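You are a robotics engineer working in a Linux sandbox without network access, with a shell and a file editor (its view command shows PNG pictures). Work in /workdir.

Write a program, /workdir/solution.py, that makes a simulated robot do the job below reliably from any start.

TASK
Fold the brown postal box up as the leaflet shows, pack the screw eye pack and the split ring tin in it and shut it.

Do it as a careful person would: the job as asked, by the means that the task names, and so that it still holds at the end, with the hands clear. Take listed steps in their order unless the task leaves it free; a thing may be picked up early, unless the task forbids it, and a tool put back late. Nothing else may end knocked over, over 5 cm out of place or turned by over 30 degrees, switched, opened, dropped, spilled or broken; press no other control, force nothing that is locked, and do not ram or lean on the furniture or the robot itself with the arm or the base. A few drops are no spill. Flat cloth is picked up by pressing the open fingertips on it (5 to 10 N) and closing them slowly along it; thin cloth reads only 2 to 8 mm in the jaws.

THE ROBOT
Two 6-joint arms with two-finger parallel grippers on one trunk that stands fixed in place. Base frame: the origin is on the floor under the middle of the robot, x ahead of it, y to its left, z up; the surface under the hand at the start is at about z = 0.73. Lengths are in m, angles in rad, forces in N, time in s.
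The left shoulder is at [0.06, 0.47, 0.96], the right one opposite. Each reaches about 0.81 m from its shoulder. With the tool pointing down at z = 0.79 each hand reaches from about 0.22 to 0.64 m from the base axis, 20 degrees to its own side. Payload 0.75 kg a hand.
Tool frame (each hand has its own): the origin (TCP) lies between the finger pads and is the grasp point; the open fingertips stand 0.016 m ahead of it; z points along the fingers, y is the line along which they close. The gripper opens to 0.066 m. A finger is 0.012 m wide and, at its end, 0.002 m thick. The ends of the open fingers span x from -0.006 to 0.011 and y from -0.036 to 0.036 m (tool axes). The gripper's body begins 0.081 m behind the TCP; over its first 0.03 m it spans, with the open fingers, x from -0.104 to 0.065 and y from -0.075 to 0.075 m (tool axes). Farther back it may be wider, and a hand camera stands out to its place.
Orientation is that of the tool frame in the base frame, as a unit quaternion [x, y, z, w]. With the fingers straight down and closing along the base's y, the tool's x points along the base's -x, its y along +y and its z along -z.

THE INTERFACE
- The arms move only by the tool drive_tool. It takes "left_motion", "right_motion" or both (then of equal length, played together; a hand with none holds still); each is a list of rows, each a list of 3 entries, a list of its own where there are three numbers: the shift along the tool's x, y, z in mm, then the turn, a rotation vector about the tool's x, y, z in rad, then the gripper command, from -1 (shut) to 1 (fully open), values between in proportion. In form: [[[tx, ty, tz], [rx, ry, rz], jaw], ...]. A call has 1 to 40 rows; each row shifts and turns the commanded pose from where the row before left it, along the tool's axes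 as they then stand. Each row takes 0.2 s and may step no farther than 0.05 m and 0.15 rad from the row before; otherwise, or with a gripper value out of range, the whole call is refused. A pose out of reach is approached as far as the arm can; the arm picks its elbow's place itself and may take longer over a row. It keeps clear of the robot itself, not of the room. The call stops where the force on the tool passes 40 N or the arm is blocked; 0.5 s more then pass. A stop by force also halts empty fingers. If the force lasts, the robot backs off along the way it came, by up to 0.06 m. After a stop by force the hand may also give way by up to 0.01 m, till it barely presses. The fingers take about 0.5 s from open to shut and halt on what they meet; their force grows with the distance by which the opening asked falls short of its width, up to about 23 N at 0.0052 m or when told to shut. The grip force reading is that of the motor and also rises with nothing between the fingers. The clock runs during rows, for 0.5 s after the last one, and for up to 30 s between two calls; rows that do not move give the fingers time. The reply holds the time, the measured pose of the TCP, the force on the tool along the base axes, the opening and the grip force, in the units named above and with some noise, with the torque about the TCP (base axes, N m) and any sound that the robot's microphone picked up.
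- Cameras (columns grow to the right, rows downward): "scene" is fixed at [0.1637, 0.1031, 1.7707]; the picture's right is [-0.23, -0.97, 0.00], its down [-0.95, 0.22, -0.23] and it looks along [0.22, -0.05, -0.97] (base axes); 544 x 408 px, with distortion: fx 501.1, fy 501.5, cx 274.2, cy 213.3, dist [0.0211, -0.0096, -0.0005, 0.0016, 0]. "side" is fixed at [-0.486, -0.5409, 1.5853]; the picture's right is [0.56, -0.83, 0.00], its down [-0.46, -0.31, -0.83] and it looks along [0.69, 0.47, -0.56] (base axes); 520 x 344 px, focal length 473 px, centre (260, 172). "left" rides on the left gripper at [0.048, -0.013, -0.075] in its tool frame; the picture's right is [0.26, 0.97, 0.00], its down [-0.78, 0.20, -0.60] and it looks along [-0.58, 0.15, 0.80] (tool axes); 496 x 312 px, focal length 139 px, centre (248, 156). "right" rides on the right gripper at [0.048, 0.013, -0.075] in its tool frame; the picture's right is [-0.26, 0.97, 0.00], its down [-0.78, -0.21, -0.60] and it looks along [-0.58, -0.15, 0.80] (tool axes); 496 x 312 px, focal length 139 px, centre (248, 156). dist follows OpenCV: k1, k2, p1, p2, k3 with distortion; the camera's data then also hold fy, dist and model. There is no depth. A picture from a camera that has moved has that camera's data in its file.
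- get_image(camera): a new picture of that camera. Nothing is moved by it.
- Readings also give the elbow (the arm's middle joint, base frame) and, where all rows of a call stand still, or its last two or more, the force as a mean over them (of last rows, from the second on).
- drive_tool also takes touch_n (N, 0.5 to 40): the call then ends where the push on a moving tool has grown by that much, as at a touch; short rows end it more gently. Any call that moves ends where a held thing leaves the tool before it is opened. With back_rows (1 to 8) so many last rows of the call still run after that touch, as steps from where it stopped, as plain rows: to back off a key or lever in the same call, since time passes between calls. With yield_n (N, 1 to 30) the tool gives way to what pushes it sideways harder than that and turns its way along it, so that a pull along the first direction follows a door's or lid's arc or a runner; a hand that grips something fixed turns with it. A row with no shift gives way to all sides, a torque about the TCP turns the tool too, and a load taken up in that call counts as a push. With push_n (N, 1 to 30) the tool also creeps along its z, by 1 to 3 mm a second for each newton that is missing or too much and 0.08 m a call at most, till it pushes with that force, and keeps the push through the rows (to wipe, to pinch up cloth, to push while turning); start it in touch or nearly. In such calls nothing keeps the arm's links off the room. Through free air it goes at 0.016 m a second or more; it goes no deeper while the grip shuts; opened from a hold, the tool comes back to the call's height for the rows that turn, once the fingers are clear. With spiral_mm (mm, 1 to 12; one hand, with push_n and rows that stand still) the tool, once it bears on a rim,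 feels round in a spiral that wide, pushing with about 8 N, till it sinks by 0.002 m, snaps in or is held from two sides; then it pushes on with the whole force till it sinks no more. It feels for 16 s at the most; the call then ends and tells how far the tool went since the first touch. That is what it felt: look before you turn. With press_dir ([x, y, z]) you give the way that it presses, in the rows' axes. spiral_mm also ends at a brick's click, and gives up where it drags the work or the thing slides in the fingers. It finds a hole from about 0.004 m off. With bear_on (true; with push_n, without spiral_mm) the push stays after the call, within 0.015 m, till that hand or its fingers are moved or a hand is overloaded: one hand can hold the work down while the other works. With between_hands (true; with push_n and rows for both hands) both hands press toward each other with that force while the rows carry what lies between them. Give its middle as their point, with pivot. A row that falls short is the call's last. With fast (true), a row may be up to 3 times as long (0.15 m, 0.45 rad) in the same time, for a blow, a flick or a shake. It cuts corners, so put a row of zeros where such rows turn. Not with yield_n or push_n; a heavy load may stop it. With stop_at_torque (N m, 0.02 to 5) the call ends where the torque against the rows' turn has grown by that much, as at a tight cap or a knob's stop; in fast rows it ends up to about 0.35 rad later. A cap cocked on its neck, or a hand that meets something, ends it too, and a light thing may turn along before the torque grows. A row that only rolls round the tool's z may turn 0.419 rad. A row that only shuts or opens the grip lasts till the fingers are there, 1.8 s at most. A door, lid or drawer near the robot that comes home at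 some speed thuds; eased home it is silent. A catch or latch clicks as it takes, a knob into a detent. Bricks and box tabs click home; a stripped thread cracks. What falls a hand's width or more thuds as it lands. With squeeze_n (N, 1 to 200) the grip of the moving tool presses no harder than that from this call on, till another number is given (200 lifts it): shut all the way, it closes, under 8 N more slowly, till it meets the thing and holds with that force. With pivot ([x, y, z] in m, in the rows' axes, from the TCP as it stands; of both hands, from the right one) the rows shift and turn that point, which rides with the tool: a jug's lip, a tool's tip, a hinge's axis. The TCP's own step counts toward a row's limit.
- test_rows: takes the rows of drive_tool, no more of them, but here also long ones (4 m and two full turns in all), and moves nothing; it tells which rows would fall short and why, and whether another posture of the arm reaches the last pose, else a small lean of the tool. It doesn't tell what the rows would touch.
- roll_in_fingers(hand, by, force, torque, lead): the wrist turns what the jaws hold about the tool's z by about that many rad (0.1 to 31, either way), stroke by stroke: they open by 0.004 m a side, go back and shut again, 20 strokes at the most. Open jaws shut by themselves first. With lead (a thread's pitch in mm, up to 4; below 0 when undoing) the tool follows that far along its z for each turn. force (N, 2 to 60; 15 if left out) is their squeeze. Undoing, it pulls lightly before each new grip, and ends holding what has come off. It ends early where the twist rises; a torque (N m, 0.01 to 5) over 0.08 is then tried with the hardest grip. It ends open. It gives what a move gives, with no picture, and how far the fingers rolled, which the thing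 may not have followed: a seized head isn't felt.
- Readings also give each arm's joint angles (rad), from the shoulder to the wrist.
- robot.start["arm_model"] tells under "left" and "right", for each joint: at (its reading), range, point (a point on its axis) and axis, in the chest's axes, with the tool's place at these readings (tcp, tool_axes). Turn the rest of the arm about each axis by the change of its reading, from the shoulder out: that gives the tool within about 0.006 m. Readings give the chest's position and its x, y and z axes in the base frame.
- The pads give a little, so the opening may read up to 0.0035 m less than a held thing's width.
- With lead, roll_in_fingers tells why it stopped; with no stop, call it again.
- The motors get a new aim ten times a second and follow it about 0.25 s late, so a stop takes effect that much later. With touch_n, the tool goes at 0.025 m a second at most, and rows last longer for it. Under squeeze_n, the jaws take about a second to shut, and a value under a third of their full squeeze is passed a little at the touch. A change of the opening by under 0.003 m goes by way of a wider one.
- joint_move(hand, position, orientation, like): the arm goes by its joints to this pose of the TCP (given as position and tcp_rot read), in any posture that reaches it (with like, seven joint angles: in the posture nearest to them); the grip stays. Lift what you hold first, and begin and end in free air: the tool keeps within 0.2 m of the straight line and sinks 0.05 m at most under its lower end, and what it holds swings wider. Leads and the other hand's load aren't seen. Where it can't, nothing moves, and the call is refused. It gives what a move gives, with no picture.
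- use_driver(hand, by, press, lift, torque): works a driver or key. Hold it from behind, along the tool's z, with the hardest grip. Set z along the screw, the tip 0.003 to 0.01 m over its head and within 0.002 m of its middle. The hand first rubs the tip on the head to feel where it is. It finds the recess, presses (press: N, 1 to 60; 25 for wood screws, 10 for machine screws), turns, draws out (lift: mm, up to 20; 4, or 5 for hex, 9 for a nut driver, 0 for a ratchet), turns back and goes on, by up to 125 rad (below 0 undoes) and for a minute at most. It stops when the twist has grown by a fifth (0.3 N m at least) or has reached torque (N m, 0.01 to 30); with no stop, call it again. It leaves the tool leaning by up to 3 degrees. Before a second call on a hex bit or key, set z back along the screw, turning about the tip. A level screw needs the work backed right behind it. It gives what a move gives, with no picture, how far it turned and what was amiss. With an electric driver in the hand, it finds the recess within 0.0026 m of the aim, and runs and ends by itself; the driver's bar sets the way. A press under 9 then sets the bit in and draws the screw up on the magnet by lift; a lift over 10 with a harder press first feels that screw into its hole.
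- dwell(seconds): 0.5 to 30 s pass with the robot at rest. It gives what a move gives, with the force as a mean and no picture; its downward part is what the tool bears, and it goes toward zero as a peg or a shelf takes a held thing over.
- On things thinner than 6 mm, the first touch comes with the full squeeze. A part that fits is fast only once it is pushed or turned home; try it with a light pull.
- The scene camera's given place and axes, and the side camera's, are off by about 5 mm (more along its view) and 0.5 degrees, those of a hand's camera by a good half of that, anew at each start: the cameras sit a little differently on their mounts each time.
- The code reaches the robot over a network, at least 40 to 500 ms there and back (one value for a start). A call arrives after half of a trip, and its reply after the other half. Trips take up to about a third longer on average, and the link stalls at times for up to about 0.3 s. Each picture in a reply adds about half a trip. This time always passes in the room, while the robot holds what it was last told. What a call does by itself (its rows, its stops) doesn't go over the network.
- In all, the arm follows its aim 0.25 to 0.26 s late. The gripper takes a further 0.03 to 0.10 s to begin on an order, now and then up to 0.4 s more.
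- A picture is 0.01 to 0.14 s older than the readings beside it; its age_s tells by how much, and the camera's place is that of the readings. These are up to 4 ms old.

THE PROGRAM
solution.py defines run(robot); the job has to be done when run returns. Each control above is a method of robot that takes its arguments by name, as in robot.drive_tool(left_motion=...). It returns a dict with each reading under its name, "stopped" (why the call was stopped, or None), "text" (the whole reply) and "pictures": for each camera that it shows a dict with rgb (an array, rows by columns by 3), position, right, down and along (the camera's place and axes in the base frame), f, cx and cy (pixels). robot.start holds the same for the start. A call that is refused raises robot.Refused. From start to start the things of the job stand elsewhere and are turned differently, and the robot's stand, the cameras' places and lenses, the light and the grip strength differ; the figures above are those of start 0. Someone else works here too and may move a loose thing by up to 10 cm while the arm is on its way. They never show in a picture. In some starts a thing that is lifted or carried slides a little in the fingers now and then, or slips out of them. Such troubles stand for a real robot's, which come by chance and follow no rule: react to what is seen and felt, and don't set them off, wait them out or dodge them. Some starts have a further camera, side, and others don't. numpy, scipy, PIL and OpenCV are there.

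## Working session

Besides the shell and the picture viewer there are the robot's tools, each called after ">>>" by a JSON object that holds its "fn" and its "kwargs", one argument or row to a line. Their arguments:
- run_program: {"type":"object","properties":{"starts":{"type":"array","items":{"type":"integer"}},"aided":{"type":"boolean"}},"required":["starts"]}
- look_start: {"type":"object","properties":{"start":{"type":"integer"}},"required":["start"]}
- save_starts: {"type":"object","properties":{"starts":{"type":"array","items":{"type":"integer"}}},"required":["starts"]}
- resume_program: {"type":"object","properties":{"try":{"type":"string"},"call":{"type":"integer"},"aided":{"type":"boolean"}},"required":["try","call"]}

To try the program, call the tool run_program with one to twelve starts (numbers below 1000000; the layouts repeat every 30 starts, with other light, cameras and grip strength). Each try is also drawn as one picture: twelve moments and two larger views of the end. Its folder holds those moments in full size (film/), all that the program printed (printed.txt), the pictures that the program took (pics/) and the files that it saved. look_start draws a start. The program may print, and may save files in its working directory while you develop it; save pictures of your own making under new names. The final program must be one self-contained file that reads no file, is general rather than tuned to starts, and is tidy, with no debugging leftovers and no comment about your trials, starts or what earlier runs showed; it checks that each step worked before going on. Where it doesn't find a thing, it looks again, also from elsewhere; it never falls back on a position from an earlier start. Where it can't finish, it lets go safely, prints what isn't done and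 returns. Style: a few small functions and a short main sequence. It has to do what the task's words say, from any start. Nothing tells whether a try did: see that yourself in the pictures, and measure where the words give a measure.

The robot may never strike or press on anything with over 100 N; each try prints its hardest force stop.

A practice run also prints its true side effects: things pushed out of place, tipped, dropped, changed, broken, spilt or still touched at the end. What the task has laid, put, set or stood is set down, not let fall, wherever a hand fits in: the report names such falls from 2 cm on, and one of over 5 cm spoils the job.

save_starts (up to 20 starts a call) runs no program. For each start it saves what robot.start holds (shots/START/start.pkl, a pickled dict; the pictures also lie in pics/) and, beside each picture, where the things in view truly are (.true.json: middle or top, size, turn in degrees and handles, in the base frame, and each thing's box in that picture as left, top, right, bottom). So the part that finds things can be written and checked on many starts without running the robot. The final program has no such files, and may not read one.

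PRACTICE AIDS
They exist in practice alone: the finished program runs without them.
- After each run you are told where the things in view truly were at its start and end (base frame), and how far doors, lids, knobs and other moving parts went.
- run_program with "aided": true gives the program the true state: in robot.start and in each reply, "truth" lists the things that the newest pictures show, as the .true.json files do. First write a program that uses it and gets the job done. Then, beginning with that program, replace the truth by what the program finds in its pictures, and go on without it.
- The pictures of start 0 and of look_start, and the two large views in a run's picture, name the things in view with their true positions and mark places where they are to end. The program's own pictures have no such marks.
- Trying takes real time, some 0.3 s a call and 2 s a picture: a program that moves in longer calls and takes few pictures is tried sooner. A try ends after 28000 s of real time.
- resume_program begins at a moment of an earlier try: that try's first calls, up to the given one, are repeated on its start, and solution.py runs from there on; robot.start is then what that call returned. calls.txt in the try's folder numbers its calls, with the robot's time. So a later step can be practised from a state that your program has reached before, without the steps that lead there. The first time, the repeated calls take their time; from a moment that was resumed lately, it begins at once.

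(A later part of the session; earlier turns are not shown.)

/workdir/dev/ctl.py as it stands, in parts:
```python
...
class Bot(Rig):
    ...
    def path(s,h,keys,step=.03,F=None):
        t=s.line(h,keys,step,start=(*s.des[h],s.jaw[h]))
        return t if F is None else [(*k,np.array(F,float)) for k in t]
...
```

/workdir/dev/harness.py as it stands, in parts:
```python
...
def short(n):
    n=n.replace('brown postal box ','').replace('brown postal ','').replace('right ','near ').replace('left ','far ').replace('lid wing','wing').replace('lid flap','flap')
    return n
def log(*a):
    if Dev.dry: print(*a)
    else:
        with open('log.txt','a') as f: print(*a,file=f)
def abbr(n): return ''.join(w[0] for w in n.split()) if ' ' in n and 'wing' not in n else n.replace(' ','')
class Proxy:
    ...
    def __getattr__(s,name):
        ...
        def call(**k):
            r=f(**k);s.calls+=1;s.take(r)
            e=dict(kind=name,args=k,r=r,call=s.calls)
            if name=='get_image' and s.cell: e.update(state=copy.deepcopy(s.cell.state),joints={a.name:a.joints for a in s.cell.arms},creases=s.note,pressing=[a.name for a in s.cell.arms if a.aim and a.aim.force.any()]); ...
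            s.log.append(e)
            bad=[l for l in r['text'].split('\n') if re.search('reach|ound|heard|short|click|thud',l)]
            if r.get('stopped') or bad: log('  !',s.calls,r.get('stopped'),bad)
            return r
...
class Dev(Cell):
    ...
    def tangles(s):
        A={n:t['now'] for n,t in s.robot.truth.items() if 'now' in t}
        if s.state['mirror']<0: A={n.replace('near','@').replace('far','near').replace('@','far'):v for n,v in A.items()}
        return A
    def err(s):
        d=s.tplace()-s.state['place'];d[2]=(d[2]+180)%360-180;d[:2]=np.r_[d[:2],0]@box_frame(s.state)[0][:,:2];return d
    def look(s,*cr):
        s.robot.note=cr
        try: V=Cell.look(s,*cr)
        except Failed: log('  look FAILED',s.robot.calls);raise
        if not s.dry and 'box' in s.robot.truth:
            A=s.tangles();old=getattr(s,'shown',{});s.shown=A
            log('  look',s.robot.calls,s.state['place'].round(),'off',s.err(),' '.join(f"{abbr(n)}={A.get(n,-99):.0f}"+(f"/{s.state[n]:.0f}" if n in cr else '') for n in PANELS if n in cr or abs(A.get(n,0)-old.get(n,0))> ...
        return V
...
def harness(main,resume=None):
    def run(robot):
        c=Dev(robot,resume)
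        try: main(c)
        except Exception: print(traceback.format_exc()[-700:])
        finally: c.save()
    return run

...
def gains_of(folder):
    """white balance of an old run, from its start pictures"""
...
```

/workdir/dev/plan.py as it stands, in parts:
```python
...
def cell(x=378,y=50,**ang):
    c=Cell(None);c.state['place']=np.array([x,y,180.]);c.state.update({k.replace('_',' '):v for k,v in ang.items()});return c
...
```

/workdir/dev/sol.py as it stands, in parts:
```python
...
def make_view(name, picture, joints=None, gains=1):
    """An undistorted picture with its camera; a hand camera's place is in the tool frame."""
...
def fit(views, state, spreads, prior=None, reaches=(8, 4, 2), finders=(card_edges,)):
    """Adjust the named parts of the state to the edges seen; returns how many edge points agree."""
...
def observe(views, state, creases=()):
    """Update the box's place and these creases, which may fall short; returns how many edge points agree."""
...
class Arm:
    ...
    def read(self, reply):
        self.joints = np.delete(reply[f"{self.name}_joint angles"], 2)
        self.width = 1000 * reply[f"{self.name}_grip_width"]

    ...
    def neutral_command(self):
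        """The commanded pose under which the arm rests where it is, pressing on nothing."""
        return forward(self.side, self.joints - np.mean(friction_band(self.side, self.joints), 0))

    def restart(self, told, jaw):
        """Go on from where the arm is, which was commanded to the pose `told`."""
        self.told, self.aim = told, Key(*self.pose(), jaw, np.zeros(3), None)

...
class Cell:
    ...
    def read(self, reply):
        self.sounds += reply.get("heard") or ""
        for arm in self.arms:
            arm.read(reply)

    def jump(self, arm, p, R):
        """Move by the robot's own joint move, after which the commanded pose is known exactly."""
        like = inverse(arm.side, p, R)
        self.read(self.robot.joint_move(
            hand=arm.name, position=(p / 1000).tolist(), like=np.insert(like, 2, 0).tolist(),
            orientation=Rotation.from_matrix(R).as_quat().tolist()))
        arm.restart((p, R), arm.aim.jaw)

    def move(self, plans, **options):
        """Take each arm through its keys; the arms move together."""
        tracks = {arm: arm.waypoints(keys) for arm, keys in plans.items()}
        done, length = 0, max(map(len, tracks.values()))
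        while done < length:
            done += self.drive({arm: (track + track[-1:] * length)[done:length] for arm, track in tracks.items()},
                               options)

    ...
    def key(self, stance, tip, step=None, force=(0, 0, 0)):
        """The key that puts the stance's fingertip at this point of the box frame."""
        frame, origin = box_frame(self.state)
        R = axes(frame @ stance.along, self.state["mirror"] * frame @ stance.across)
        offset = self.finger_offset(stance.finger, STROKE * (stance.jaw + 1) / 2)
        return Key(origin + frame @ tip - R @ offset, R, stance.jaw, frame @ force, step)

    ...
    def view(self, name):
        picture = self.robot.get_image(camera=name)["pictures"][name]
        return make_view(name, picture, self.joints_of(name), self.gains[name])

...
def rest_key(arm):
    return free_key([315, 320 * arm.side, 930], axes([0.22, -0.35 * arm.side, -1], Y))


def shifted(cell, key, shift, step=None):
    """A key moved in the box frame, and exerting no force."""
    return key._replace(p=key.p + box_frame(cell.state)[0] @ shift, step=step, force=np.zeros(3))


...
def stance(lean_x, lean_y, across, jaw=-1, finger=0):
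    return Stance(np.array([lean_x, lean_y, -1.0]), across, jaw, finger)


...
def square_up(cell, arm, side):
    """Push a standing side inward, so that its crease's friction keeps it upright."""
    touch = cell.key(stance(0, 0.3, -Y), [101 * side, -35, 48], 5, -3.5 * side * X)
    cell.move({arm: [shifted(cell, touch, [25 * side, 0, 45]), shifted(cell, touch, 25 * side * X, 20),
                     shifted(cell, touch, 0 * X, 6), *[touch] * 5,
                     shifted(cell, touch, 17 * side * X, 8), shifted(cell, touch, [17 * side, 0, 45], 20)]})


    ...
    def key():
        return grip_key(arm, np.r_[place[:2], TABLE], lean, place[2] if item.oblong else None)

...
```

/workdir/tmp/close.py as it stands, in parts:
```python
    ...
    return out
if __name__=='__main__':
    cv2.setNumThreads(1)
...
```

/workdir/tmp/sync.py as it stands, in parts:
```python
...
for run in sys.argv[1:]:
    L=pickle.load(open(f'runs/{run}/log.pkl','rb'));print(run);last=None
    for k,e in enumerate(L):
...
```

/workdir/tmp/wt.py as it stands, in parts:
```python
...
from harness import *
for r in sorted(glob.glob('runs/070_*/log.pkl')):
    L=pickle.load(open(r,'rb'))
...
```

>>> {"fn": "resume_program", "kwargs": {
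  "try": "072_start125",
  "call": 219,
  "aided": true
}}

```text
start 125: the program ran to its end; ended at 463 s after 17 calls; force stops 0; side effects: post box is still touched; picture: runs/077_start125/film.png
truly, at the start (base frame, m): brown postal box middle [0.357, 0.07, 0.731], turned 168.0 degrees; screw eye pack middle [0.509, 0.51, 0.738], turned 95.0 degrees; brown postal box inside top [0.357, 0.068, 0.733], turned 168.0 degrees; split ring tin middle [0.528, -0.2, 0.738], turned -164.0 degrees; brown postal box inner wall middle [0.39, 0.228, 0.731], turned to -0.0 degrees (shut 90.0, open 0.0); brown postal box wall top middle [0.384, 0.196, 0.731], turned to -0.0 degrees (shut 90.0, open 0.0); brown postal box lid middle [0.319, -0.114, 0.731], turned to -0.0 degrees (shut 90.0, open 0.0); brown postal box back wall middle [0.338, -0.025, 0.731], turned to -0.0 degrees (shut 90.0, open 0.0); brown postal box front wall middle [0.377, 0.164, 0.731], turned to -0.0 degrees (shut 90.0, open 0.0); brown postal box left lid wing middle [0.43, -0.14, 0.731], turned to 0.0 degrees (shut 90.0, open 0.0); brown postal box left back ear middle [0.462, -0.047, 0.731], turned to 0.0 degrees (shut 90.0, open 0.0); brown postal box lid flap middle [0.301, -0.198, 0.731], turned to -0.0 degrees (shut 90.0, open 0.0); brown postal box right lid wing middle [0.207, -0.094, 0.731], turned to 0.0 degrees (shut 90.0, open 0.0); brown postal box left front ear middle [0.499, 0.134, 0.731], turned to -0.0 degrees (shut 90.0, open 0.0); brown postal box right back ear middle [0.215, 0.005, 0.731], turned to 0.0 degrees (shut 90.0, open 0.0); brown postal box right front ear middle [0.253, 0.186, 0.731], turned to -0.0 degrees (shut 90.0, open 0.0)
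truly, at the end (base frame, m): brown postal box middle [0.39, 0.02, 0.731], turned 178.0 degrees; screw eye pack middle [0.509, 0.51, 0.738], turned 95.0 degrees; brown postal box inside top [0.39, 0.018, 0.733], turned 178.0 degrees; split ring tin middle [0.417, -0.481, 0.738], turned 164.0 degrees; brown postal box back wall middle [0.386, -0.076, 0.731], turned to 0.1 degrees (shut 90.0, open 0.0); brown postal box right back ear middle [0.321, -0.042, 0.76], turned to 87.2 degrees (shut 90.0, open 0.0); brown postal box left back ear middle [0.455, -0.048, 0.762], turned to 84.6 degrees (shut 90.0, open 0.0); brown postal box left side middle [0.487, 0.016, 0.761], turned to 88.1 degrees (shut 90.0, open 0.0); brown postal box left front ear middle [0.46, 0.082, 0.762], turned to 87.9 degrees (shut 90.0, open 0.0); brown postal box right side middle [0.294, 0.024, 0.761], turned to 91.3 degrees (shut 90.0, open 0.0); brown postal box lid middle [0.383, -0.167, 0.732], turned to -0.1 degrees (shut 90.0, open 0.0); brown postal box right front ear middle [0.326, 0.088, 0.76], turned to 86.4 degrees (shut 90.0, open 0.0); brown postal box front wall middle [0.393, 0.116, 0.732], turned to 0.0 degrees (shut 90.0, open 0.0); postal box leaflet middle [0.686, 0.106, 0.863], turned -86.0 degrees; brown postal box right lid wing middle [0.269, -0.166, 0.732], turned to 0.2 degrees (shut 90.0, open 0.0); brown postal box left lid wing middle [0.496, -0.174, 0.732], turned to 0.1 degrees (shut 90.0, open 0.0)
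truly, parts that move: brown postal box inner wall turns from 90 (shut) to 0 (open) degrees: -0 at the start, -0 to 0.1 on the way, 0.1 at the end; brown postal box wall top turns from 90 (shut) to 0 (open) degrees: -0 at the start, -0.1 to -0 on the way, -0.1 at the end; brown postal box lid turns from 90 (shut) to 0 (open) degrees: -0 at the start, -0.1 to -0 on the way, -0.1 at the end; brown postal box back wall turns from 90 (shut) to 0 (open) degrees: -0 at the start, -0 to 0.2 on the way, 0.1 at the end; brown postal box front wall turns from 90 (shut) to 0 (open) degrees: -0 at the start, -0 to -0 on the way, 0 at the end; brown postal box left lid wing turns from 90 (shut) to 0 (open) degrees: 0 at the start, 0 to 0.1 on the way, 0.1 at the end; brown postal box left back ear turns from 90 (shut) to 0 (open) degrees: 0 at the start, 0 to 84.6 on the way, 84.6 at the end; brown postal box lid flap turns from 90 (shut) to 0 (open) degrees: -0 at the start, -0 to -0 on the way, -0 at the end
old [389.8  19.3 179. ]
[390.2  20.7 178.1] [ 1.2  0.8 -0.1]
1 out [127.5 -34.9  47.2] ns=80.9 fs=79.6
1 in [106.2 -35.   47. ] [ 7.4 -4.3 -4.3] ns=92.0 fs=79.6 [ 0.2  0.7 -0.1]
1 off [119.1 -36.7  92.9] ns=91.4 fs=79.6 [-0.8  0.7 -0.1]
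-1 out [-128.1  -38.9   44.5] ns=91.4 fs=79.6
-1 in [-104.5  -36.5   48. ] [-14.3   4.5   4.4] ns=91.4 fs=92.0 [ 0.2  0.7 -0.1]
-1 off [-116.9  -34.7   95. ] ns=91.3 fs=88.1 [ 0.2  0.7 -0.1]
```

```bash
cd /workdir && cp dev/sol_072.py solution.py; python3 - <<'E'
import pickle,sys
sys.path.insert(0,'dev')
import sol
for e in pickle.load(open('runs/077_start125/log.pkl','rb')):
    if e['kind']=='drive_tool': print(e['call'],len(e['args']['left_motion']),e['r']['left_position'],e['r']['left_tcp_rot'],round(e['r']['time'],1))
E
cat src/d_setup.py; grep -E "look" runs/073_start125/log.txt | head -20
```

```text
209 14 [0.315, 0.3203, 0.9311] [-0.01, 0.976, -0.187, 0.113] 445.6
213 10 [0.2739, 0.067, 0.7962] [-0.011, 0.986, -0.163, -0.01] 449.8
215 10 [0.2959, 0.0668, 0.7962] [-0.009, 0.986, -0.164, -0.012] 452.7
217 6 [0.2805, 0.0686, 0.841] [-0.007, 0.986, -0.168, -0.014] 454.7
219 11 [0.529, 0.0625, 0.7959] [0.003, 0.984, -0.178, -0.01] 457.8
221 10 [0.5049, 0.0612, 0.7989] [0.001, 0.984, -0.179, -0.006] 460.6
223 6 [0.5168, 0.0578, 0.8463] [0.009, 0.983, -0.181, -0.008] 462.7
# ------------------------------------------------------------------------------ getting ready

# From the blank's middle: ahead, toward the hand's own side, height; the tool's lean; its roll.
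SURVEY = [((0, 120, 170), (0, -0.2), 0.2), ((20, 100, 90), (-0.05, -0.7), 1.2),
          ((-20, 20, 90), (0.6, -0.05), -0.2), ((0, 200, 80), (-0.3, -0.1), -0.9),
          ((-50, 200, 90), (0, 0.1), 1.3)]


def survey_key(cell, arm, shift, lean, roll):
    frame, origin = box_frame(cell.state)
    p = origin + 50 * frame[:, 1] + np.multiply(shift, [1, arm.side, 1])
    p[0] = np.clip(p[0], 300, 420)
    R = axes([lean[0], lean[1] * arm.side, -1], rot(-arm.side * roll * Z) @ Y)
    while np.linalg.norm(p - HAND * R[:, 2] - shoulder(arm.side)) > 570:
        p += 10 * unit((shoulder(arm.side) - p) * [1, 1, 0])
    return free_key(p, R)


def rough_offsets(view, state):
    """Bring a hand's first picture near enough to the blank for its edges to be matched."""
    for joint in (4, 3, 5, 0) * 2:
        choose([view], state, [{view.name: state[view.name] + step * np.eye(12)[joint]}
                               for step in np.linspace(-0.08, 0.08, 11) / (3 if joint == 0 else 1)])


def sight_blank(cell):
    """Find the blank by the scene camera or, failing that, by the hands' too; returns the pictures."""
    views = [cell.view("scene")]
    for lookout in LOOKOUTS:
        cell.state.update(new_state())
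        if find_blank(views, cell.state) >= 60:
            return views
        look_from(cell, lookout)
        views = cell.views()
    raise Failed("the flat box is not in sight")


def calibrate(cell):
    """Find the blank, and learn the errors of the arms and cameras from pictures of it."""
    state, views = cell.state, sight_blank(cell)
    finders, zero = (card_edges, finger_edges), new_state()
    for arm in cell.arms:
        seen = []
        for station in SURVEY:
            cell.move({arm: [survey_key(cell, arm, *station)] * 2})
            seen.append(cell.view(arm.name))
            if len(seen) == 1:
                rough_offsets(seen[0], state)
            fit(seen, state, {arm.name: ARM_SPREAD}, {arm.name: zero[arm.name]}, (12, 6, 3), finders)
        cell.move({arm: [rest_key(arm)]})
        views += seen
    spreads = {"left": ARM_SPREAD, "right": ARM_SPREAD, "scene": SCENE_SPREAD}
    agreeing = fit(views, state, {**spreads, "place": [30, 30, 3]}, {name: zero[name] for name in spreads},
                   (4, 3, 2, 2), finders)
    measured = state["place"]
    cell.table_edge = find_table_edge(cell.look()[0], state)
    if agreeing < 1000 or np.linalg.norm((state["place"] - measured) * [1, 1, 3]) > 8:
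        raise Failed("the pictures of the flat box do not agree")


  look 28 [359.  70. 168.] off [ 1.9  0.4 -0.2] 
  look 31 [359.  70. 168.] off [ 1.9  0.4 -0.2] 
  look 42 [359.  70. 168.] off [ 1.8  0.6 -0.3] 
  look 60 [359.  70. 168.] off [ 2.1  0.6 -0.2] 
  look 73 [372.  48. 177.] off [ 1.5  0.4 -0.1] 
  look 83 [362.  50. 178.] off [ 1.  1. -0.] fs=27/14
  look 99 [364.  49. 178.] off [1.9 0.3 0. ] fs=87/90 ffe=-15 fbe=-15
  look 112 [417.   4. 174.] off [ 1.5  0.8 -0.3] 
  look 122 [427.  -1. 171.] off [ 0.3  1.2 -0.2] ns=1/3
  look 131 [432.  -2. 169.] off [0.6 1.  0.1] ns=24/23
  look 147 [430.  -1. 169.] off [ 1.8  0.7 -0.1] ns=90/90 nfe=-34 nbe=-34
  look 160 [396.  19. 176.] off [ 1.9  0.2 -0.4] 
  look 173 [390.  20. 179.] off [1.5 0.8 0.1] 
  look 207 [390.  19. 179.] off [1.8 0.3 0. ] ns=82 nbe=86/87 fs=81 fbe=87/87
  look 243 [391.  19. 178.] off [ 1.6  0.9 -0.3] ns=92 nfe=87/87 fs=88 ffe=88/87
  look 253 [390.  17. 178.] off [1.2 0.4 0.1] fw=23/24
  look 270 [391.  16. 178.] off [ 1.1  0.2 -0.5] fw=90 wt=80 iw=99 nfe=90
  look 277 [393.  16. 177.] off [ 1.9  0.6 -0.4] wt=90 iw=89
```

```bash
cd /workdir && cat > solution.py <<'E'
def run(robot):
    print(robot.start['text'][:1500])
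E
```

```text
(no output)
```

>>> {"fn": "resume_program", "kwargs": {
  "try": "072_start125",
  "call": 221
}}

```text
start 125: the program ran to its end; ended at 455 s after 0 calls; force stops 0; side effects: post box is still touched; picture: runs/078_start125/film.png
truly, at the start (base frame, m): brown postal box middle [0.357, 0.07, 0.731], turned 168.0 degrees; screw eye pack middle [0.509, 0.51, 0.738], turned 95.0 degrees; brown postal box inside top [0.357, 0.068, 0.733], turned 168.0 degrees; split ring tin middle [0.528, -0.2, 0.738], turned -164.0 degrees; brown postal box inner wall middle [0.39, 0.228, 0.731], turned to -0.0 degrees (shut 90.0, open 0.0); brown postal box wall top middle [0.384, 0.196, 0.731], turned to -0.0 degrees (shut 90.0, open 0.0); brown postal box lid middle [0.319, -0.114, 0.731], turned to -0.0 degrees (shut 90.0, open 0.0); brown postal box back wall middle [0.338, -0.025, 0.731], turned to -0.0 degrees (shut 90.0, open 0.0); brown postal box front wall middle [0.377, 0.164, 0.731], turned to -0.0 degrees (shut 90.0, open 0.0); brown postal box left lid wing middle [0.43, -0.14, 0.731], turned to 0.0 degrees (shut 90.0, open 0.0); brown postal box left back ear middle [0.462, -0.047, 0.731], turned to 0.0 degrees (shut 90.0, open 0.0); brown postal box lid flap middle [0.301, -0.198, 0.731], turned to -0.0 degrees (shut 90.0, open 0.0); brown postal box right lid wing middle [0.207, -0.094, 0.731], turned to 0.0 degrees (shut 90.0, open 0.0); brown postal box left front ear middle [0.499, 0.134, 0.731], turned to -0.0 degrees (shut 90.0, open 0.0); brown postal box right back ear middle [0.215, 0.005, 0.731], turned to 0.0 degrees (shut 90.0, open 0.0); brown postal box right front ear middle [0.253, 0.186, 0.731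], turned to -0.0 degrees (shut 90.0, open 0.0)
truly, at the end (base frame, m): brown postal box middle [0.39, 0.02, 0.731], turned 178.0 degrees; screw eye pack middle [0.509, 0.51, 0.738], turned 95.0 degrees; brown postal box inside top [0.39, 0.018, 0.733], turned 178.0 degrees; split ring tin middle [0.417, -0.481, 0.738], turned 164.0 degrees; brown postal box back wall middle [0.386, -0.076, 0.731], turned to 0.1 degrees (shut 90.0, open 0.0); brown postal box right back ear middle [0.321, -0.042, 0.76], turned to 87.2 degrees (shut 90.0, open 0.0); brown postal box left back ear middle [0.459, -0.049, 0.765], turned to 84.6 degrees (shut 90.0, open 0.0); brown postal box left side middle [0.491, 0.016, 0.761], turned to 81.3 degrees (shut 90.0, open 0.0); brown postal box left front ear middle [0.464, 0.082, 0.765], turned to 87.9 degrees (shut 90.0, open 0.0); brown postal box right side middle [0.294, 0.023, 0.761], turned to 91.4 degrees (shut 90.0, open 0.0); brown postal box lid middle [0.383, -0.167, 0.732], turned to -0.1 degrees (shut 90.0, open 0.0); brown postal box right front ear middle [0.326, 0.087, 0.76], turned to 86.4 degrees (shut 90.0, open 0.0); brown postal box front wall middle [0.393, 0.116, 0.732], turned to 0.0 degrees (shut 90.0, open 0.0); postal box leaflet middle [0.686, 0.106, 0.863], turned -86.0 degrees; brown postal box right lid wing middle [0.269, -0.166, 0.732], turned to 0.2 degrees (shut 90.0, open 0.0); brown postal box left lid wing middle [0.497, -0.174, 0.732], turned to 0.1 degrees (shut 90.0, open 0.0)
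truly, parts that move: brown postal box inner wall turns from 90 (shut) to 0 (open) degrees: -0 at the start, -0 to -0 on the way, -0 at the end; brown postal box wall top turns from 90 (shut) to 0 (open) degrees: -0 at the start, -0 to -0 on the way, -0 at the end; brown postal box lid turns from 90 (shut) to 0 (open) degrees: -0 at the start, -0.1 to -0 on the way, -0.1 at the end; brown postal box back wall turns from 90 (shut) to 0 (open) degrees: -0 at the start, -0 to 0.1 on the way, 0.1 at the end; brown postal box front wall turns from 90 (shut) to 0 (open) degrees: -0 at the start, -0 to -0 on the way, 0 at the end; brown postal box left lid wing turns from 90 (shut) to 0 (open) degrees: 0 at the start, 0 to 0.1 on the way, 0.1 at the end; brown postal box left back ear turns from 90 (shut) to 0 (open) degrees: 0 at the start, 0 to 84.6 on the way, 84.6 at the end; brown postal box lid flap turns from 90 (shut) to 0 (open) degrees: -0 at the start, -0 to -0 on the way, -0 at the end
time: 454.5
left_position: [0.519, 0.0575, 0.8457]
left_tcp_rot: [0.009, 0.984, -0.177, -0.011]
left_force: [-1.1, -0.3, -5.5]
left_wrist_torque: [-0.1, -0.02, 0.06]
left_grip_width: 0.0
left_grasp_force: 20.1
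left_joint angles: [0.637, 0.969, 0.0, 0.763, 0.319, 1.23, 0.538]
left_elbow: [0.286, 0.3027, 1.0811]
right_position: [0.3938, -0.0378, 0.751]
right_tcp_rot: [0.826, 0.492, 0.148, -0.232]
right_force: [1.4, -1.4, 15.0]
right_wrist_torque: [0.09, -0.14, -0.02]
right_grip_width: 0.0
right_grasp_force: 20.7
right_joint angles: [0.778, 0.775, 0.0, 1.581, 0.841, 0.515, 2.154]
right_elbow: [0.24, -0.2931, 1.133]
left joints allow a turn about the tool's z of: [3.491, -2.443]
chest position: [-0.0003, 0.0, 0.9599]
chest axes: [[1.0, 0.0, 0.0002], [0.0, 1.0, 0.0], [-0.0002, 0.0, 1.0]]
```

```bash
cd /workdir && cp dev/sol_072.py solution.py
```

```text
(no output)
```

```bash
cd /workdir && cat > dev/t125.py <<'E'
import sys; sys.path.insert(0,'/workdir/dev')
from harness import *
def A(c,*names):
    c.view('scene')
    a={abbr(n):v for n,v in c.tangles().items()};return ' '.join(f'{n}={a.get(n,-99):.1f}' for n in names)
def main(c):
    c.read(c.robot.start)
    F,B=c.front,c.back
    B.restart(B.neutral_command(),-1);B.aim=B.aim._replace(force=-22*Z)
    F.restart(F.neutral_command(),.5)
    k=F.aim;c.jump(F,k.p+30*Z,k.R)
    c.move({F:[rest_key(F)]});c.jump(F,*F.told)
    c.look();base=c.state['place'].copy()
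    c.state['place']=base+[2.4,0,0];square_up(c,F,1);print(A(c,'ns','fs'))
    for d in (12,9,6,4,2.4,0):
        c.state['place']=base+[d,0,0]
        square_up(c,F,-1);print(d,c.robot.last['left_position'],A(c,'ns','fs'))
        c.move({F:[shifted(c,F.aim,[100,0,20])]})
run=harness(main,('073_start125',6))
E
cp dev/t125.py solution.py
```

```text
(no output)
```

>>> {"fn": "resume_program", "kwargs": {
  "try": "072_start125",
  "call": 219,
  "aided": true
}}

```text
start 125: the program ran to its end; ended at 497 s after 25 calls; force stops 0; side effects: post box is still touched; picture: runs/079_start125/film.png
truly, at the start (base frame, m): brown postal box middle [0.357, 0.07, 0.731], turned 168.0 degrees; screw eye pack middle [0.509, 0.51, 0.738], turned 95.0 degrees; brown postal box inside top [0.357, 0.068, 0.733], turned 168.0 degrees; split ring tin middle [0.528, -0.2, 0.738], turned -164.0 degrees; brown postal box inner wall middle [0.39, 0.228, 0.731], turned to -0.0 degrees (shut 90.0, open 0.0); brown postal box wall top middle [0.384, 0.196, 0.731], turned to -0.0 degrees (shut 90.0, open 0.0); brown postal box lid middle [0.319, -0.114, 0.731], turned to -0.0 degrees (shut 90.0, open 0.0); brown postal box back wall middle [0.338, -0.025, 0.731], turned to -0.0 degrees (shut 90.0, open 0.0); brown postal box front wall middle [0.377, 0.164, 0.731], turned to -0.0 degrees (shut 90.0, open 0.0); brown postal box left lid wing middle [0.43, -0.14, 0.731], turned to 0.0 degrees (shut 90.0, open 0.0); brown postal box left back ear middle [0.462, -0.047, 0.731], turned to 0.0 degrees (shut 90.0, open 0.0); brown postal box lid flap middle [0.301, -0.198, 0.731], turned to -0.0 degrees (shut 90.0, open 0.0); brown postal box right lid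 wing middle [0.207, -0.094, 0.731], turned to 0.0 degrees (shut 90.0, open 0.0); brown postal box left front ear middle [0.499, 0.134, 0.731], turned to -0.0 degrees (shut 90.0, open 0.0); brown postal box right back ear middle [0.215, 0.005, 0.731], turned to 0.0 degrees (shut 90.0, open 0.0); brown postal box right front ear middle [0.253, 0.186, 0.731], turned to -0.0 degrees (shut 90.0, open 0.0)
truly, at the end (base frame, m): brown postal box middle [0.389, 0.02, 0.731], turned 178.0 degrees; screw eye pack middle [0.509, 0.51, 0.738], turned 95.0 degrees; brown postal box inside top [0.389, 0.018, 0.733], turned 178.0 degrees; split ring tin middle [0.417, -0.481, 0.738], turned 164.0 degrees; brown postal box back wall middle [0.386, -0.076, 0.731], turned to 0.1 degrees (shut 90.0, open 0.0); brown postal box right back ear middle [0.321, -0.042, 0.76], turned to 87.2 degrees (shut 90.0, open 0.0); brown postal box left back ear middle [0.455, -0.048, 0.762], turned to 84.5 degrees (shut 90.0, open 0.0); brown postal box right side middle [0.293, 0.023, 0.761], turned to 91.3 degrees (shut 90.0, open 0.0); brown postal box left front ear middle [0.459, 0.082, 0.762], turned to 87.8 degrees (shut 90.0, open 0.0); brown postal box left side middle [0.486, 0.017, 0.761], turned to 88.1 degrees (shut 90.0, open 0.0); brown postal box lid middle [0.383, -0.167, 0.732], turned to -0.1 degrees (shut 90.0, open 0.0); brown postal box right front ear middle [0.325, 0.087, 0.76], turned to 86.4 degrees (shut 90.0, open 0.0); brown postal box front wall middle [0.392, 0.116, 0.732], turned to 0.0 degrees (shut 90.0, open 0.0); brown postal box wall top middle [0.393, 0.149, 0.732], turned to -0.1 degrees (shut 90.0, open 0.0); brown postal box right lid wing middle [0.27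, -0.167, 0.732], turned to 0.2 degrees (shut 90.0, open 0.0); brown postal box left lid wing middle [0.497, -0.174, 0.732], turned to 0.1 degrees (shut 90.0, open 0.0)
truly, parts that move: brown postal box inner wall turns from 90 (shut) to 0 (open) degrees: -0 at the start, -0 to 0.1 on the way, 0.1 at the end; brown postal box wall top turns from 90 (shut) to 0 (open) degrees: -0 at the start, -0.1 to -0 on the way, -0.1 at the end; brown postal box lid turns from 90 (shut) to 0 (open) degrees: -0 at the start, -0.1 to -0 on the way, -0.1 at the end; brown postal box back wall turns from 90 (shut) to 0 (open) degrees: -0 at the start, -0 to 0.1 on the way, 0.1 at the end; brown postal box front wall turns from 90 (shut) to 0 (open) degrees: -0 at the start, -0 to 0.1 on the way, 0 at the end; brown postal box left lid wing turns from 90 (shut) to 0 (open) degrees: 0 at the start, 0 to 0.1 on the way, 0.1 at the end; brown postal box left back ear turns from 90 (shut) to 0 (open) degrees: 0 at the start, 0 to 84.6 on the way, 84.5 at the end; brown postal box lid flap turns from 90 (shut) to 0 (open) degrees: -0 at the start, -0 to -0 on the way, -0 at the end
ns=91.4 fs=79.6
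12 [0.532, 0.0582, 0.8432] ns=91.4 fs=88.1
9 [0.5283, 0.0601, 0.8439] ns=91.3 fs=88.1
6 [0.5228, 0.0603, 0.8439] ns=91.3 fs=88.1
4 [0.5224, 0.0609, 0.8427] ns=91.3 fs=88.1
2.4 [0.5178, 0.0618, 0.8445] ns=91.3 fs=88.1
0 [0.5175, 0.0599, 0.8439] ns=91.3 fs=88.1
```

```bash
cd /workdir && cp dev/sol_072.py solution.py
```

```text
(no output)
```

```bash
cd /workdir && cat > tmp/sides.py <<'E'
import sys,pickle,glob,re,copy,os; sys.path.insert(0,'/workdir/dev')
from harness import *
def samples(run):
    L=pickle.load(open(f'{run}/log.pkl','rb'));G=gains_of(run) if os.path.exists(run+'/pics/000_left.json') else None
    out=[]
    for i,e in enumerate(L):
        if e['kind']=='get_image' and e.get('creases') and any('ear' in n for n in e['creases']):
            es=L[i:i+3]
            T={short(t['name']):t for x in es for t in x['r'].get('truth',[])}
            A={n:t['now'] for n,t in T.items() if 'now' in t}
            if e['state']['mirror']<0: A={n.replace('near','@').replace('far','near').replace('@','far'):v for n,v in A.items()}
            V=[make_view(x['args']['camera'],x['r']['pictures'][x['args']['camera']],x['joints'].get(x['args']['camera']),G[x['args']['camera']]) for x in es if x['kind']=='get_image']
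            st=copy.deepcopy(e['state']);observe(V,st,e['creases'])
            out.append((run,e['call'],V,st,A))
    return out
if __name__=='__main__':
    S=[]
    for run in sorted(glob.glob('runs/070_*')+glob.glob('runs/071_*')+glob.glob('runs/073_*')):
        try: S+=samples(run)
        except Exception as x: print(run,x)
    pickle.dump(S,open('/tmp/sides.pkl','wb'));print(len(S))
E
time python3 tmp/sides.py
cat > tmp/sides2.py <<'E'
import sys,pickle,copy; sys.path.insert(0,'/workdir/dev')
from harness import *
S=pickle.load(open('/tmp/sides.pkl','rb'))
for run,call,V,st,A in S:
    s=copy.deepcopy(st);s.update({'near side':86,'far side':86})
    fit(V,s,{'place':[10,10,3],'near side':8,'far side':8},reaches=(5,3,2))
    print(run[5:],call,' '.join(f"{n}: {A.get(n,-99):.0f}/{s[n]:.0f}" for n in('near side','far side')))
E
python3 tmp/sides2.py | paste - -
```

```text
171
070_start61 141 near side: 1/81 far side: 90/91	070_start61 150 near side: 22/69 far side: 90/91
070_start61 165 near side: 91/90 far side: -99/89	070_start61 212 near side: 82/81 far side: -99/83
070_start61 248 near side: 92/91 far side: -99/93	070_start61 321 near side: 90/89 far side: 90/88
070_start61 336 near side: 90/88 far side: 90/90	070_start62 128 near side: 22/88 far side: 86/87
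070_start62 143 near side: 91/86 far side: -99/87	070_start62 190 near side: 82/82 far side: -99/82
070_start62 226 near side: 92/85 far side: -99/88	070_start62 284 near side: 90/88 far side: 90/90
070_start62 293 near side: 90/88 far side: 90/90	070_start62 308 near side: 90/86 far side: 90/90
070_start64 141 near side: 1/89 far side: 88/90	070_start64 150 near side: 22/87 far side: 88/89
070_start64 165 near side: 91/84 far side: -99/89	070_start64 225 near side: 82/78 far side: -99/83
070_start64 261 near side: 92/80 far side: -99/91	070_start64 321 near side: 90/86 far side: 90/90
070_start64 336 near side: 90/84 far side: 90/90	070_start67 154 near side: 23/84 far side: 87/89
070_start67 163 near side: 28/89 far side: 87/88	070_start67 178 near side: 89/87 far side: -99/88
070_start67 225 near side: 82/83 far side: -99/81	070_start67 261 near side: 91/90 far side: -99/88
070_start69 141 near side: 1/91 far side: 86/89	070_start69 150 near side: 23/89 far side: 86/91
070_start69 158 near side: 23/95 far side: -99/88	070_start69 188 near side: 90/88 far side: -99/88
070_start69 235 near side: 81/81 far side: -99/82	070_start69 271 near side: 91/83 far side: -99/89
070_start69 341 near side: 90/84 far side: 90/90	070_start69 350 near side: 90/85 far side: 90/90
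070_start69 365 near side: 90/90 far side: 90/91	070_start70 134 near side: 16/88 far side: 86/87
070_start70 149 near side: 90/85 far side: -99/87	070_start70 196 near side: 82/75 far side: -99/83
070_start70 245 near side: 92/77 far side: -99/88	070_start70 301 near side: 90/88 far side: 89/88
070_start70 316 near side: 90/81 far side: 89/88	070_start72 141 near side: 0/81 far side: 86/87
070_start72 150 near side: 23/82 far side: 86/87	070_start72 165 near side: 91/85 far side: -99/86
070_start72 225 near side: 84/80 far side: -99/83	070_start72 261 near side: 92/87 far side: -99/89
070_start72 318 near side: 91/86 far side: 89/90	070_start72 333 near side: 91/86 far side: 89/89
070_start73 121 near side: 1/88 far side: 91/92	070_start73 130 near side: 21/86 far side: 91/92
070_start73 145 near side: 92/85 far side: -99/92	070_start73 192 near side: 82/78 far side: -99/84
070_start73 241 near side: 92/80 far side: -99/93	070_start73 314 near side: 90/88 far side: 90/90
070_start73 329 near side: 90/85 far side: 90/90	070_start75 121 near side: 21/82 far side: 86/86
070_start75 136 near side: 91/90 far side: -99/86	070_start75 183 near side: 82/82 far side: -99/84
070_start75 219 near side: 92/92 far side: -99/87	070_start75 276 near side: 90/89 far side: 89/88
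070_start75 291 near side: 90/90 far side: 89/88	070_start76 143 near side: 23/87 far side: 86/89
070_start76 158 near side: 90/87 far side: -99/87	070_start76 205 near side: 80/80 far side: -99/83
070_start76 241 near side: 92/80 far side: -99/88	070_start76 303 near side: 90/88 far side: 89/89
070_start76 312 near side: 90/87 far side: 89/90	070_start76 327 near side: 90/83 far side: 89/90
070_start79 121 near side: 1/78 far side: 86/87	070_start79 130 near side: 24/78 far side: 86/87
070_start79 145 near side: 92/84 far side: -99/88	070_start79 192 near side: 83/77 far side: -99/82
070_start79 241 near side: 92/78 far side: -99/88	070_start79 312 near side: 90/86 far side: 89/90
070_start79 327 near side: 90/85 far side: 89/90	070_start88 128 near side: 10/88 far side: 90/92
070_start88 137 near side: 28/88 far side: 90/92	070_start88 152 near side: 90/87 far side: -99/90
070_start88 199 near side: 82/81 far side: -99/84	070_start88 235 near side: 91/86 far side: -99/92
070_start88 306 near side: 90/89 far side: 90/90	070_start88 321 near side: 90/86 far side: 90/90
071_start101 128 near side: 5/88 far side: 86/90	071_start101 137 near side: 25/88 far side: 86/88
071_start101 152 near side: 90/89 far side: -99/86	071_start101 212 near side: 81/82 far side: -99/82
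071_start101 248 near side: 91/81 far side: -99/88	071_start101 318 near side: 90/84 far side: 90/89
071_start101 333 near side: 90/84 far side: 90/89	071_start104 121 near side: 21/81 far side: 85/86
071_start104 136 near side: 92/84 far side: -99/87	071_start104 183 near side: 82/78 far side: -99/82
071_start104 219 near side: 92/79 far side: -99/88	071_start104 275 near side: 90/85 far side: 89/90
071_start104 290 near side: 90/84 far side: 89/89	071_start107 136 near side: 1/60 far side: 89/91
071_start107 145 near side: 24/65 far side: 89/91	071_start107 160 near side: 91/87 far side: -99/88
071_start107 220 near side: 80/90 far side: -99/82	071_start107 256 near side: 92/86 far side: -99/94
071_start107 326 near side: 90/88 far side: 90/89	071_start107 341 near side: 90/90 far side: 90/91
071_start108 158 near side: 19/84 far side: 90/91	071_start108 173 near side: 92/84 far side: -99/91
071_start108 220 near side: 82/78 far side: -99/83	071_start108 231 near side: 83/85 far side: -99/83
071_start108 280 near side: 92/80 far side: -99/93	071_start108 337 near side: 91/88 far side: 90/91
071_start108 346 near side: 91/85 far side: 90/91	071_start108 361 near side: 91/87 far side: 90/90
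071_start110 128 near side: 22/85 far side: 86/87	071_start110 143 near side: 90/85 far side: -99/88
071_start110 190 near side: 82/82 far side: -99/81	071_start110 226 near side: 91/84 far side: -99/89
071_start110 296 near side: 90/88 far side: 89/88	071_start110 311 near side: 90/85 far side: 89/90
071_start112 155 near side: 0/86 far side: 86/87	071_start112 164 near side: 25/86 far side: 86/87
071_start112 179 near side: 91/85 far side: -99/87	071_start112 226 near side: 82/81 far side: -99/81
071_start112 262 near side: 92/82 far side: -99/88	071_start112 331 near side: 90/88 far side: 89/90
071_start112 346 near side: 90/83 far side: 89/87	071_start113 121 near side: 18/65 far side: 86/85
071_start113 136 near side: 91/90 far side: -99/85	071_start113 183 near side: 82/83 far side: -99/82
071_start113 219 near side: 92/91 far side: -99/90	071_start113 290 near side: 90/88 far side: 89/89
071_start113 299 near side: 90/89 far side: 89/89	071_start113 314 near side: 90/90 far side: 89/89
071_start114 134 near side: 24/88 far side: 86/87	071_start114 149 near side: 92/86 far side: -99/87
071_start114 196 near side: -99/81 far side: -99/81	071_start114 232 near side: 92/82 far side: -99/89
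071_start114 304 near side: 91/88 far side: 89/89	071_start114 319 near side: 91/88 far side: 89/90
071_start116 121 near side: 22/90 far side: 89/90	071_start116 129 near side: 22/90 far side: -99/77
071_start116 133 near side: 22/100 far side: -99/89	071_start116 163 near side: 91/88 far side: -99/90
071_start116 210 near side: 82/81 far side: -99/83	071_start116 246 near side: 92/82 far side: -99/93
071_start116 317 near side: 90/87 far side: 90/90	071_start116 326 near side: 90/85 far side: 90/90
071_start116 341 near side: 90/86 far side: 90/91	071_start93 121 near side: 1/89 far side: 90/92
071_start93 130 near side: 23/87 far side: 90/91	071_start93 145 near side: 91/86 far side: -99/91
071_start93 205 near side: 82/76 far side: -99/84	071_start93 241 near side: 92/79 far side: -99/93
071_start93 312 near side: 90/85 far side: 91/92	071_start93 327 near side: 90/87 far side: 91/92
071_start95 180 near side: 3/87 far side: 86/86	071_start95 189 near side: 27/87 far side: 86/87
071_start95 204 near side: 91/85 far side: -99/87	071_start95 264 near side: 82/78 far side: -99/84
071_start95 300 near side: 92/78 far side: -99/88	071_start95 356 near side: 90/88 far side: 89/90
071_start95 365 near side: 90/89 far side: 89/91	071_start95 380 near side: 90/89 far side: 89/90
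071_start98 121 near side: 20/86 far side: 86/87	071_start98 136 near side: 91/86 far side: -99/87
071_start98 196 near side: 82/82 far side: -99/83	071_start98 232 near side: 92/85 far side: -99/89
071_start98 289 near side: 90/89 far side: 90/90	071_start98 304 near side: 90/85 far side: 90/90
073_start125 121 near side: 1/88 far side: 86/87	073_start125 130 near side: 24/88 far side: 86/86
073_start125 145 near side: 90/90 far side: -99/88	073_start125 205 near side: 82/78 far side: -99/82
073_start125 241 near side: 92/78 far side: -99/89	
real	1m43.394s
user	1m39.575s
sys	0m3.948s
```

```bash
cd /workdir && cat > dev/t125.py <<'E'
import sys; sys.path.insert(0,'/workdir/dev')
from harness import *
def A(c,*names):
    c.view('scene')
    a={abbr(n):v for n,v in c.tangles().items()};return ' '.join(f'{n}={a.get(n,-99):.1f}' for n in names)
def lean_out(c,F):
    k=lambda x,z,step=10: c.key(stance(0,0.3,-Y),[x,-30,z],step)
    c.move({F:[k(-70,100,None),k(-70,48),k(-92,48,4),k(-92,48),k(-92,48),k(-70,48),k(-70,100)]})
def main(c):
    c.read(c.robot.start)
    F,B=c.front,c.back
    B.restart(B.neutral_command(),-1);B.aim=B.aim._replace(force=-22*Z)
    F.restart(F.neutral_command(),.5)
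    k=F.aim;c.jump(F,k.p+30*Z,k.R)
    c.move({F:[rest_key(F)]});c.jump(F,*F.told)
    c.look();base=c.state['place'].copy()
    for d in (2.4,0,-3,-6,-9):
        c.state['place']=base+[d,0,0]
        square_up(c,F,1);square_up(c,F,-1);print(d,c.robot.last['left_position'],A(c,'ns','fs'),end=' | ')
        c.state['place']=base
        lean_out(c,F);print(A(c,'fs'),c.err())
run=harness(main,('073_start125',6))
E
cp dev/t125.py solution.py
```

```text
(no output)
```

>>> {"fn": "resume_program", "kwargs": {
  "try": "072_start125",
  "call": 219,
  "aided": true
}}

```text
start 125: the program ran to its end; ended at 535 s after 30 calls; force stops 0; side effects: post box is still touched; picture: runs/080_start125/film.png
truly, at the start (base frame, m): brown postal box middle [0.357, 0.07, 0.731], turned 168.0 degrees; screw eye pack middle [0.509, 0.51, 0.738], turned 95.0 degrees; brown postal box inside top [0.357, 0.068, 0.733], turned 168.0 degrees; split ring tin middle [0.528, -0.2, 0.738], turned -164.0 degrees; brown postal box inner wall middle [0.39, 0.228, 0.731], turned to -0.0 degrees (shut 90.0, open 0.0); brown postal box wall top middle [0.384, 0.196, 0.731], turned to -0.0 degrees (shut 90.0, open 0.0); brown postal box lid middle [0.319, -0.114, 0.731], turned to -0.0 degrees (shut 90.0, open 0.0); brown postal box back wall middle [0.338, -0.025, 0.731], turned to -0.0 degrees (shut 90.0, open 0.0); brown postal box front wall middle [0.377, 0.164, 0.731], turned to -0.0 degrees (shut 90.0, open 0.0); brown postal box left lid wing middle [0.43, -0.14, 0.731], turned to 0.0 degrees (shut 90.0, open 0.0); brown postal box left back ear middle [0.462, -0.047, 0.731], turned to 0.0 degrees (shut 90.0, open 0.0); brown postal box lid flap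 middle [0.301, -0.198, 0.731], turned to -0.0 degrees (shut 90.0, open 0.0); brown postal box right lid wing middle [0.207, -0.094, 0.731], turned to 0.0 degrees (shut 90.0, open 0.0); brown postal box left front ear middle [0.499, 0.134, 0.731], turned to -0.0 degrees (shut 90.0, open 0.0); brown postal box right back ear middle [0.215, 0.005, 0.731], turned to 0.0 degrees (shut 90.0, open 0.0); brown postal box right front ear middle [0.253, 0.186, 0.731], turned to -0.0 degrees (shut 90.0, open 0.0)
truly, at the end (base frame, m): brown postal box middle [0.384, 0.022, 0.731], turned -180.0 degrees; screw eye pack middle [0.509, 0.51, 0.738], turned 95.0 degrees; brown postal box inside top [0.384, 0.02, 0.733], turned -180.0 degrees; split ring tin middle [0.417, -0.481, 0.738], turned 164.0 degrees; brown postal box back wall middle [0.385, -0.074, 0.731], turned to 0.1 degrees (shut 90.0, open 0.0); brown postal box right back ear middle [0.318, -0.043, 0.76], turned to 87.2 degrees (shut 90.0, open 0.0); brown postal box left back ear middle [0.459, -0.044, 0.767], turned to 84.5 degrees (shut 90.0, open 0.0); brown postal box left front ear middle [0.459, 0.086, 0.767], turned to 87.8 degrees (shut 90.0, open 0.0); brown postal box left side middle [0.488, 0.022, 0.76], turned to 77.0 degrees (shut 90.0, open 0.0); brown postal box right side middle [0.289, 0.022, 0.761], turned to 91.3 degrees (shut 90.0, open 0.0); brown postal box lid middle [0.385, -0.165, 0.732], turned to -0.1 degrees (shut 90.0, open 0.0); brown postal box right front ear middle [0.318, 0.087, 0.76], turned to 86.3 degrees (shut 90.0, open 0.0); brown postal box front wall middle [0.384, 0.118, 0.732], turned to 0.0 degrees (shut 90.0, open 0.0); brown postal box wall top middle [0.384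, 0.151, 0.732], turned to -0.1 degrees (shut 90.0, open 0.0); brown postal box right lid wing middle [0.271, -0.169, 0.732], turned to 0.2 degrees (shut 90.0, open 0.0); brown postal box left lid wing middle [0.498, -0.168, 0.732], turned to 0.1 degrees (shut 90.0, open 0.0)
truly, parts that move: brown postal box inner wall turns from 90 (shut) to 0 (open) degrees: -0 at the start, -0 to 0.1 on the way, 0.1 at the end; brown postal box wall top turns from 90 (shut) to 0 (open) degrees: -0 at the start, -0.1 to -0 on the way, -0.1 at the end; brown postal box lid turns from 90 (shut) to 0 (open) degrees: -0 at the start, -0.1 to -0 on the way, -0.1 at the end; brown postal box back wall turns from 90 (shut) to 0 (open) degrees: -0 at the start, -0 to 0.1 on the way, 0.1 at the end; brown postal box front wall turns from 90 (shut) to 0 (open) degrees: -0 at the start, -0 to -0 on the way, 0 at the end; brown postal box left lid wing turns from 90 (shut) to 0 (open) degrees: 0 at the start, 0 to 0.1 on the way, 0.1 at the end; brown postal box left back ear turns from 90 (shut) to 0 (open) degrees: 0 at the start, 0 to 84.6 on the way, 84.5 at the end; brown postal box lid flap turns from 90 (shut) to 0 (open) degrees: -0 at the start, -0 to -0 on the way, -0 at the end
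2.4 [0.5207, 0.0572, 0.84] ns=91.4 fs=88.1 | fs=86.7 [-1.9  1.7 -1.1]
0 [0.5184, 0.0592, 0.8423] ns=91.3 fs=88.1 | fs=83.7 [ 0.2  0.8 -0.1]
-3 [0.5155, 0.0602, 0.8433] ns=91.3 fs=88.1 | fs=81.3 [ 2.2 -0.2 -0.1]
-6 [0.5105, 0.0612, 0.8445] ns=91.3 fs=88.1 | fs=80.3 [ 4.2 -0.1  0.9]
-9 [0.5087, 0.0597, 0.8415] ns=91.3 fs=88.1 | fs=77.0 [ 6.2 -1.1  1.9]
```

```bash
cd /workdir && cp dev/sol_072.py solution.py
```

```text
(no output)
```

```bash
cd /workdir && cat > dev/t125.py <<'E'
import sys; sys.path.insert(0,'/workdir/dev')
from harness import *
def A(c,*names):
    c.view('scene')
    a={abbr(n):v for n,v in c.tangles().items()};return ' '.join(f'{n}={a.get(n,-99):.1f}' for n in names)
def lean_out(c,F):
    k=lambda x,z,step=10: c.key(stance(0,0.3,-Y),[x,-30,z],step)
    c.move({F:[k(-70,100,None),k(-70,45),k(-99,45,4),k(-99,45),k(-99,45),k(-70,45),k(-70,100)]})
def sq(cell, arm, side,z):
    touch = cell.key(stance(0, 0.3, -Y), [101 * side, -35, z], 5, -3.5 * side * X)
    cell.move({arm: [shifted(cell, touch, [25 * side, 0, 45]), shifted(cell, touch, 25 * side * X, 20),
                     shifted(cell, touch, 0 * X, 6), *[touch] * 5,
                     shifted(cell, touch, 17 * side * X, 8), shifted(cell, touch, [17 * side, 0, 45], 20)]})
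def main(c):
    c.read(c.robot.start)
    F,B=c.front,c.back
    B.restart(B.neutral_command(),-1);B.aim=B.aim._replace(force=-22*Z)
    F.restart(F.neutral_command(),.5)
    k=F.aim;c.jump(F,k.p+30*Z,k.R)
    c.move({F:[rest_key(F)]});c.jump(F,*F.told)
    c.look()
    for z in (52,50,54,56,44,40):
        sq(c,F,1,z);sq(c,F,-1,z);print(z,c.robot.last['left_position'],A(c,'ns','fs'),end=' | ')
        lean_out(c,F);c.move({F:[rest_key(F)]});c.look();print(A(c,'fs'),c.state['place'],c.err())
run=harness(main,('073_start125',6))
E
cp dev/t125.py solution.py
```

```text
(no output)
```

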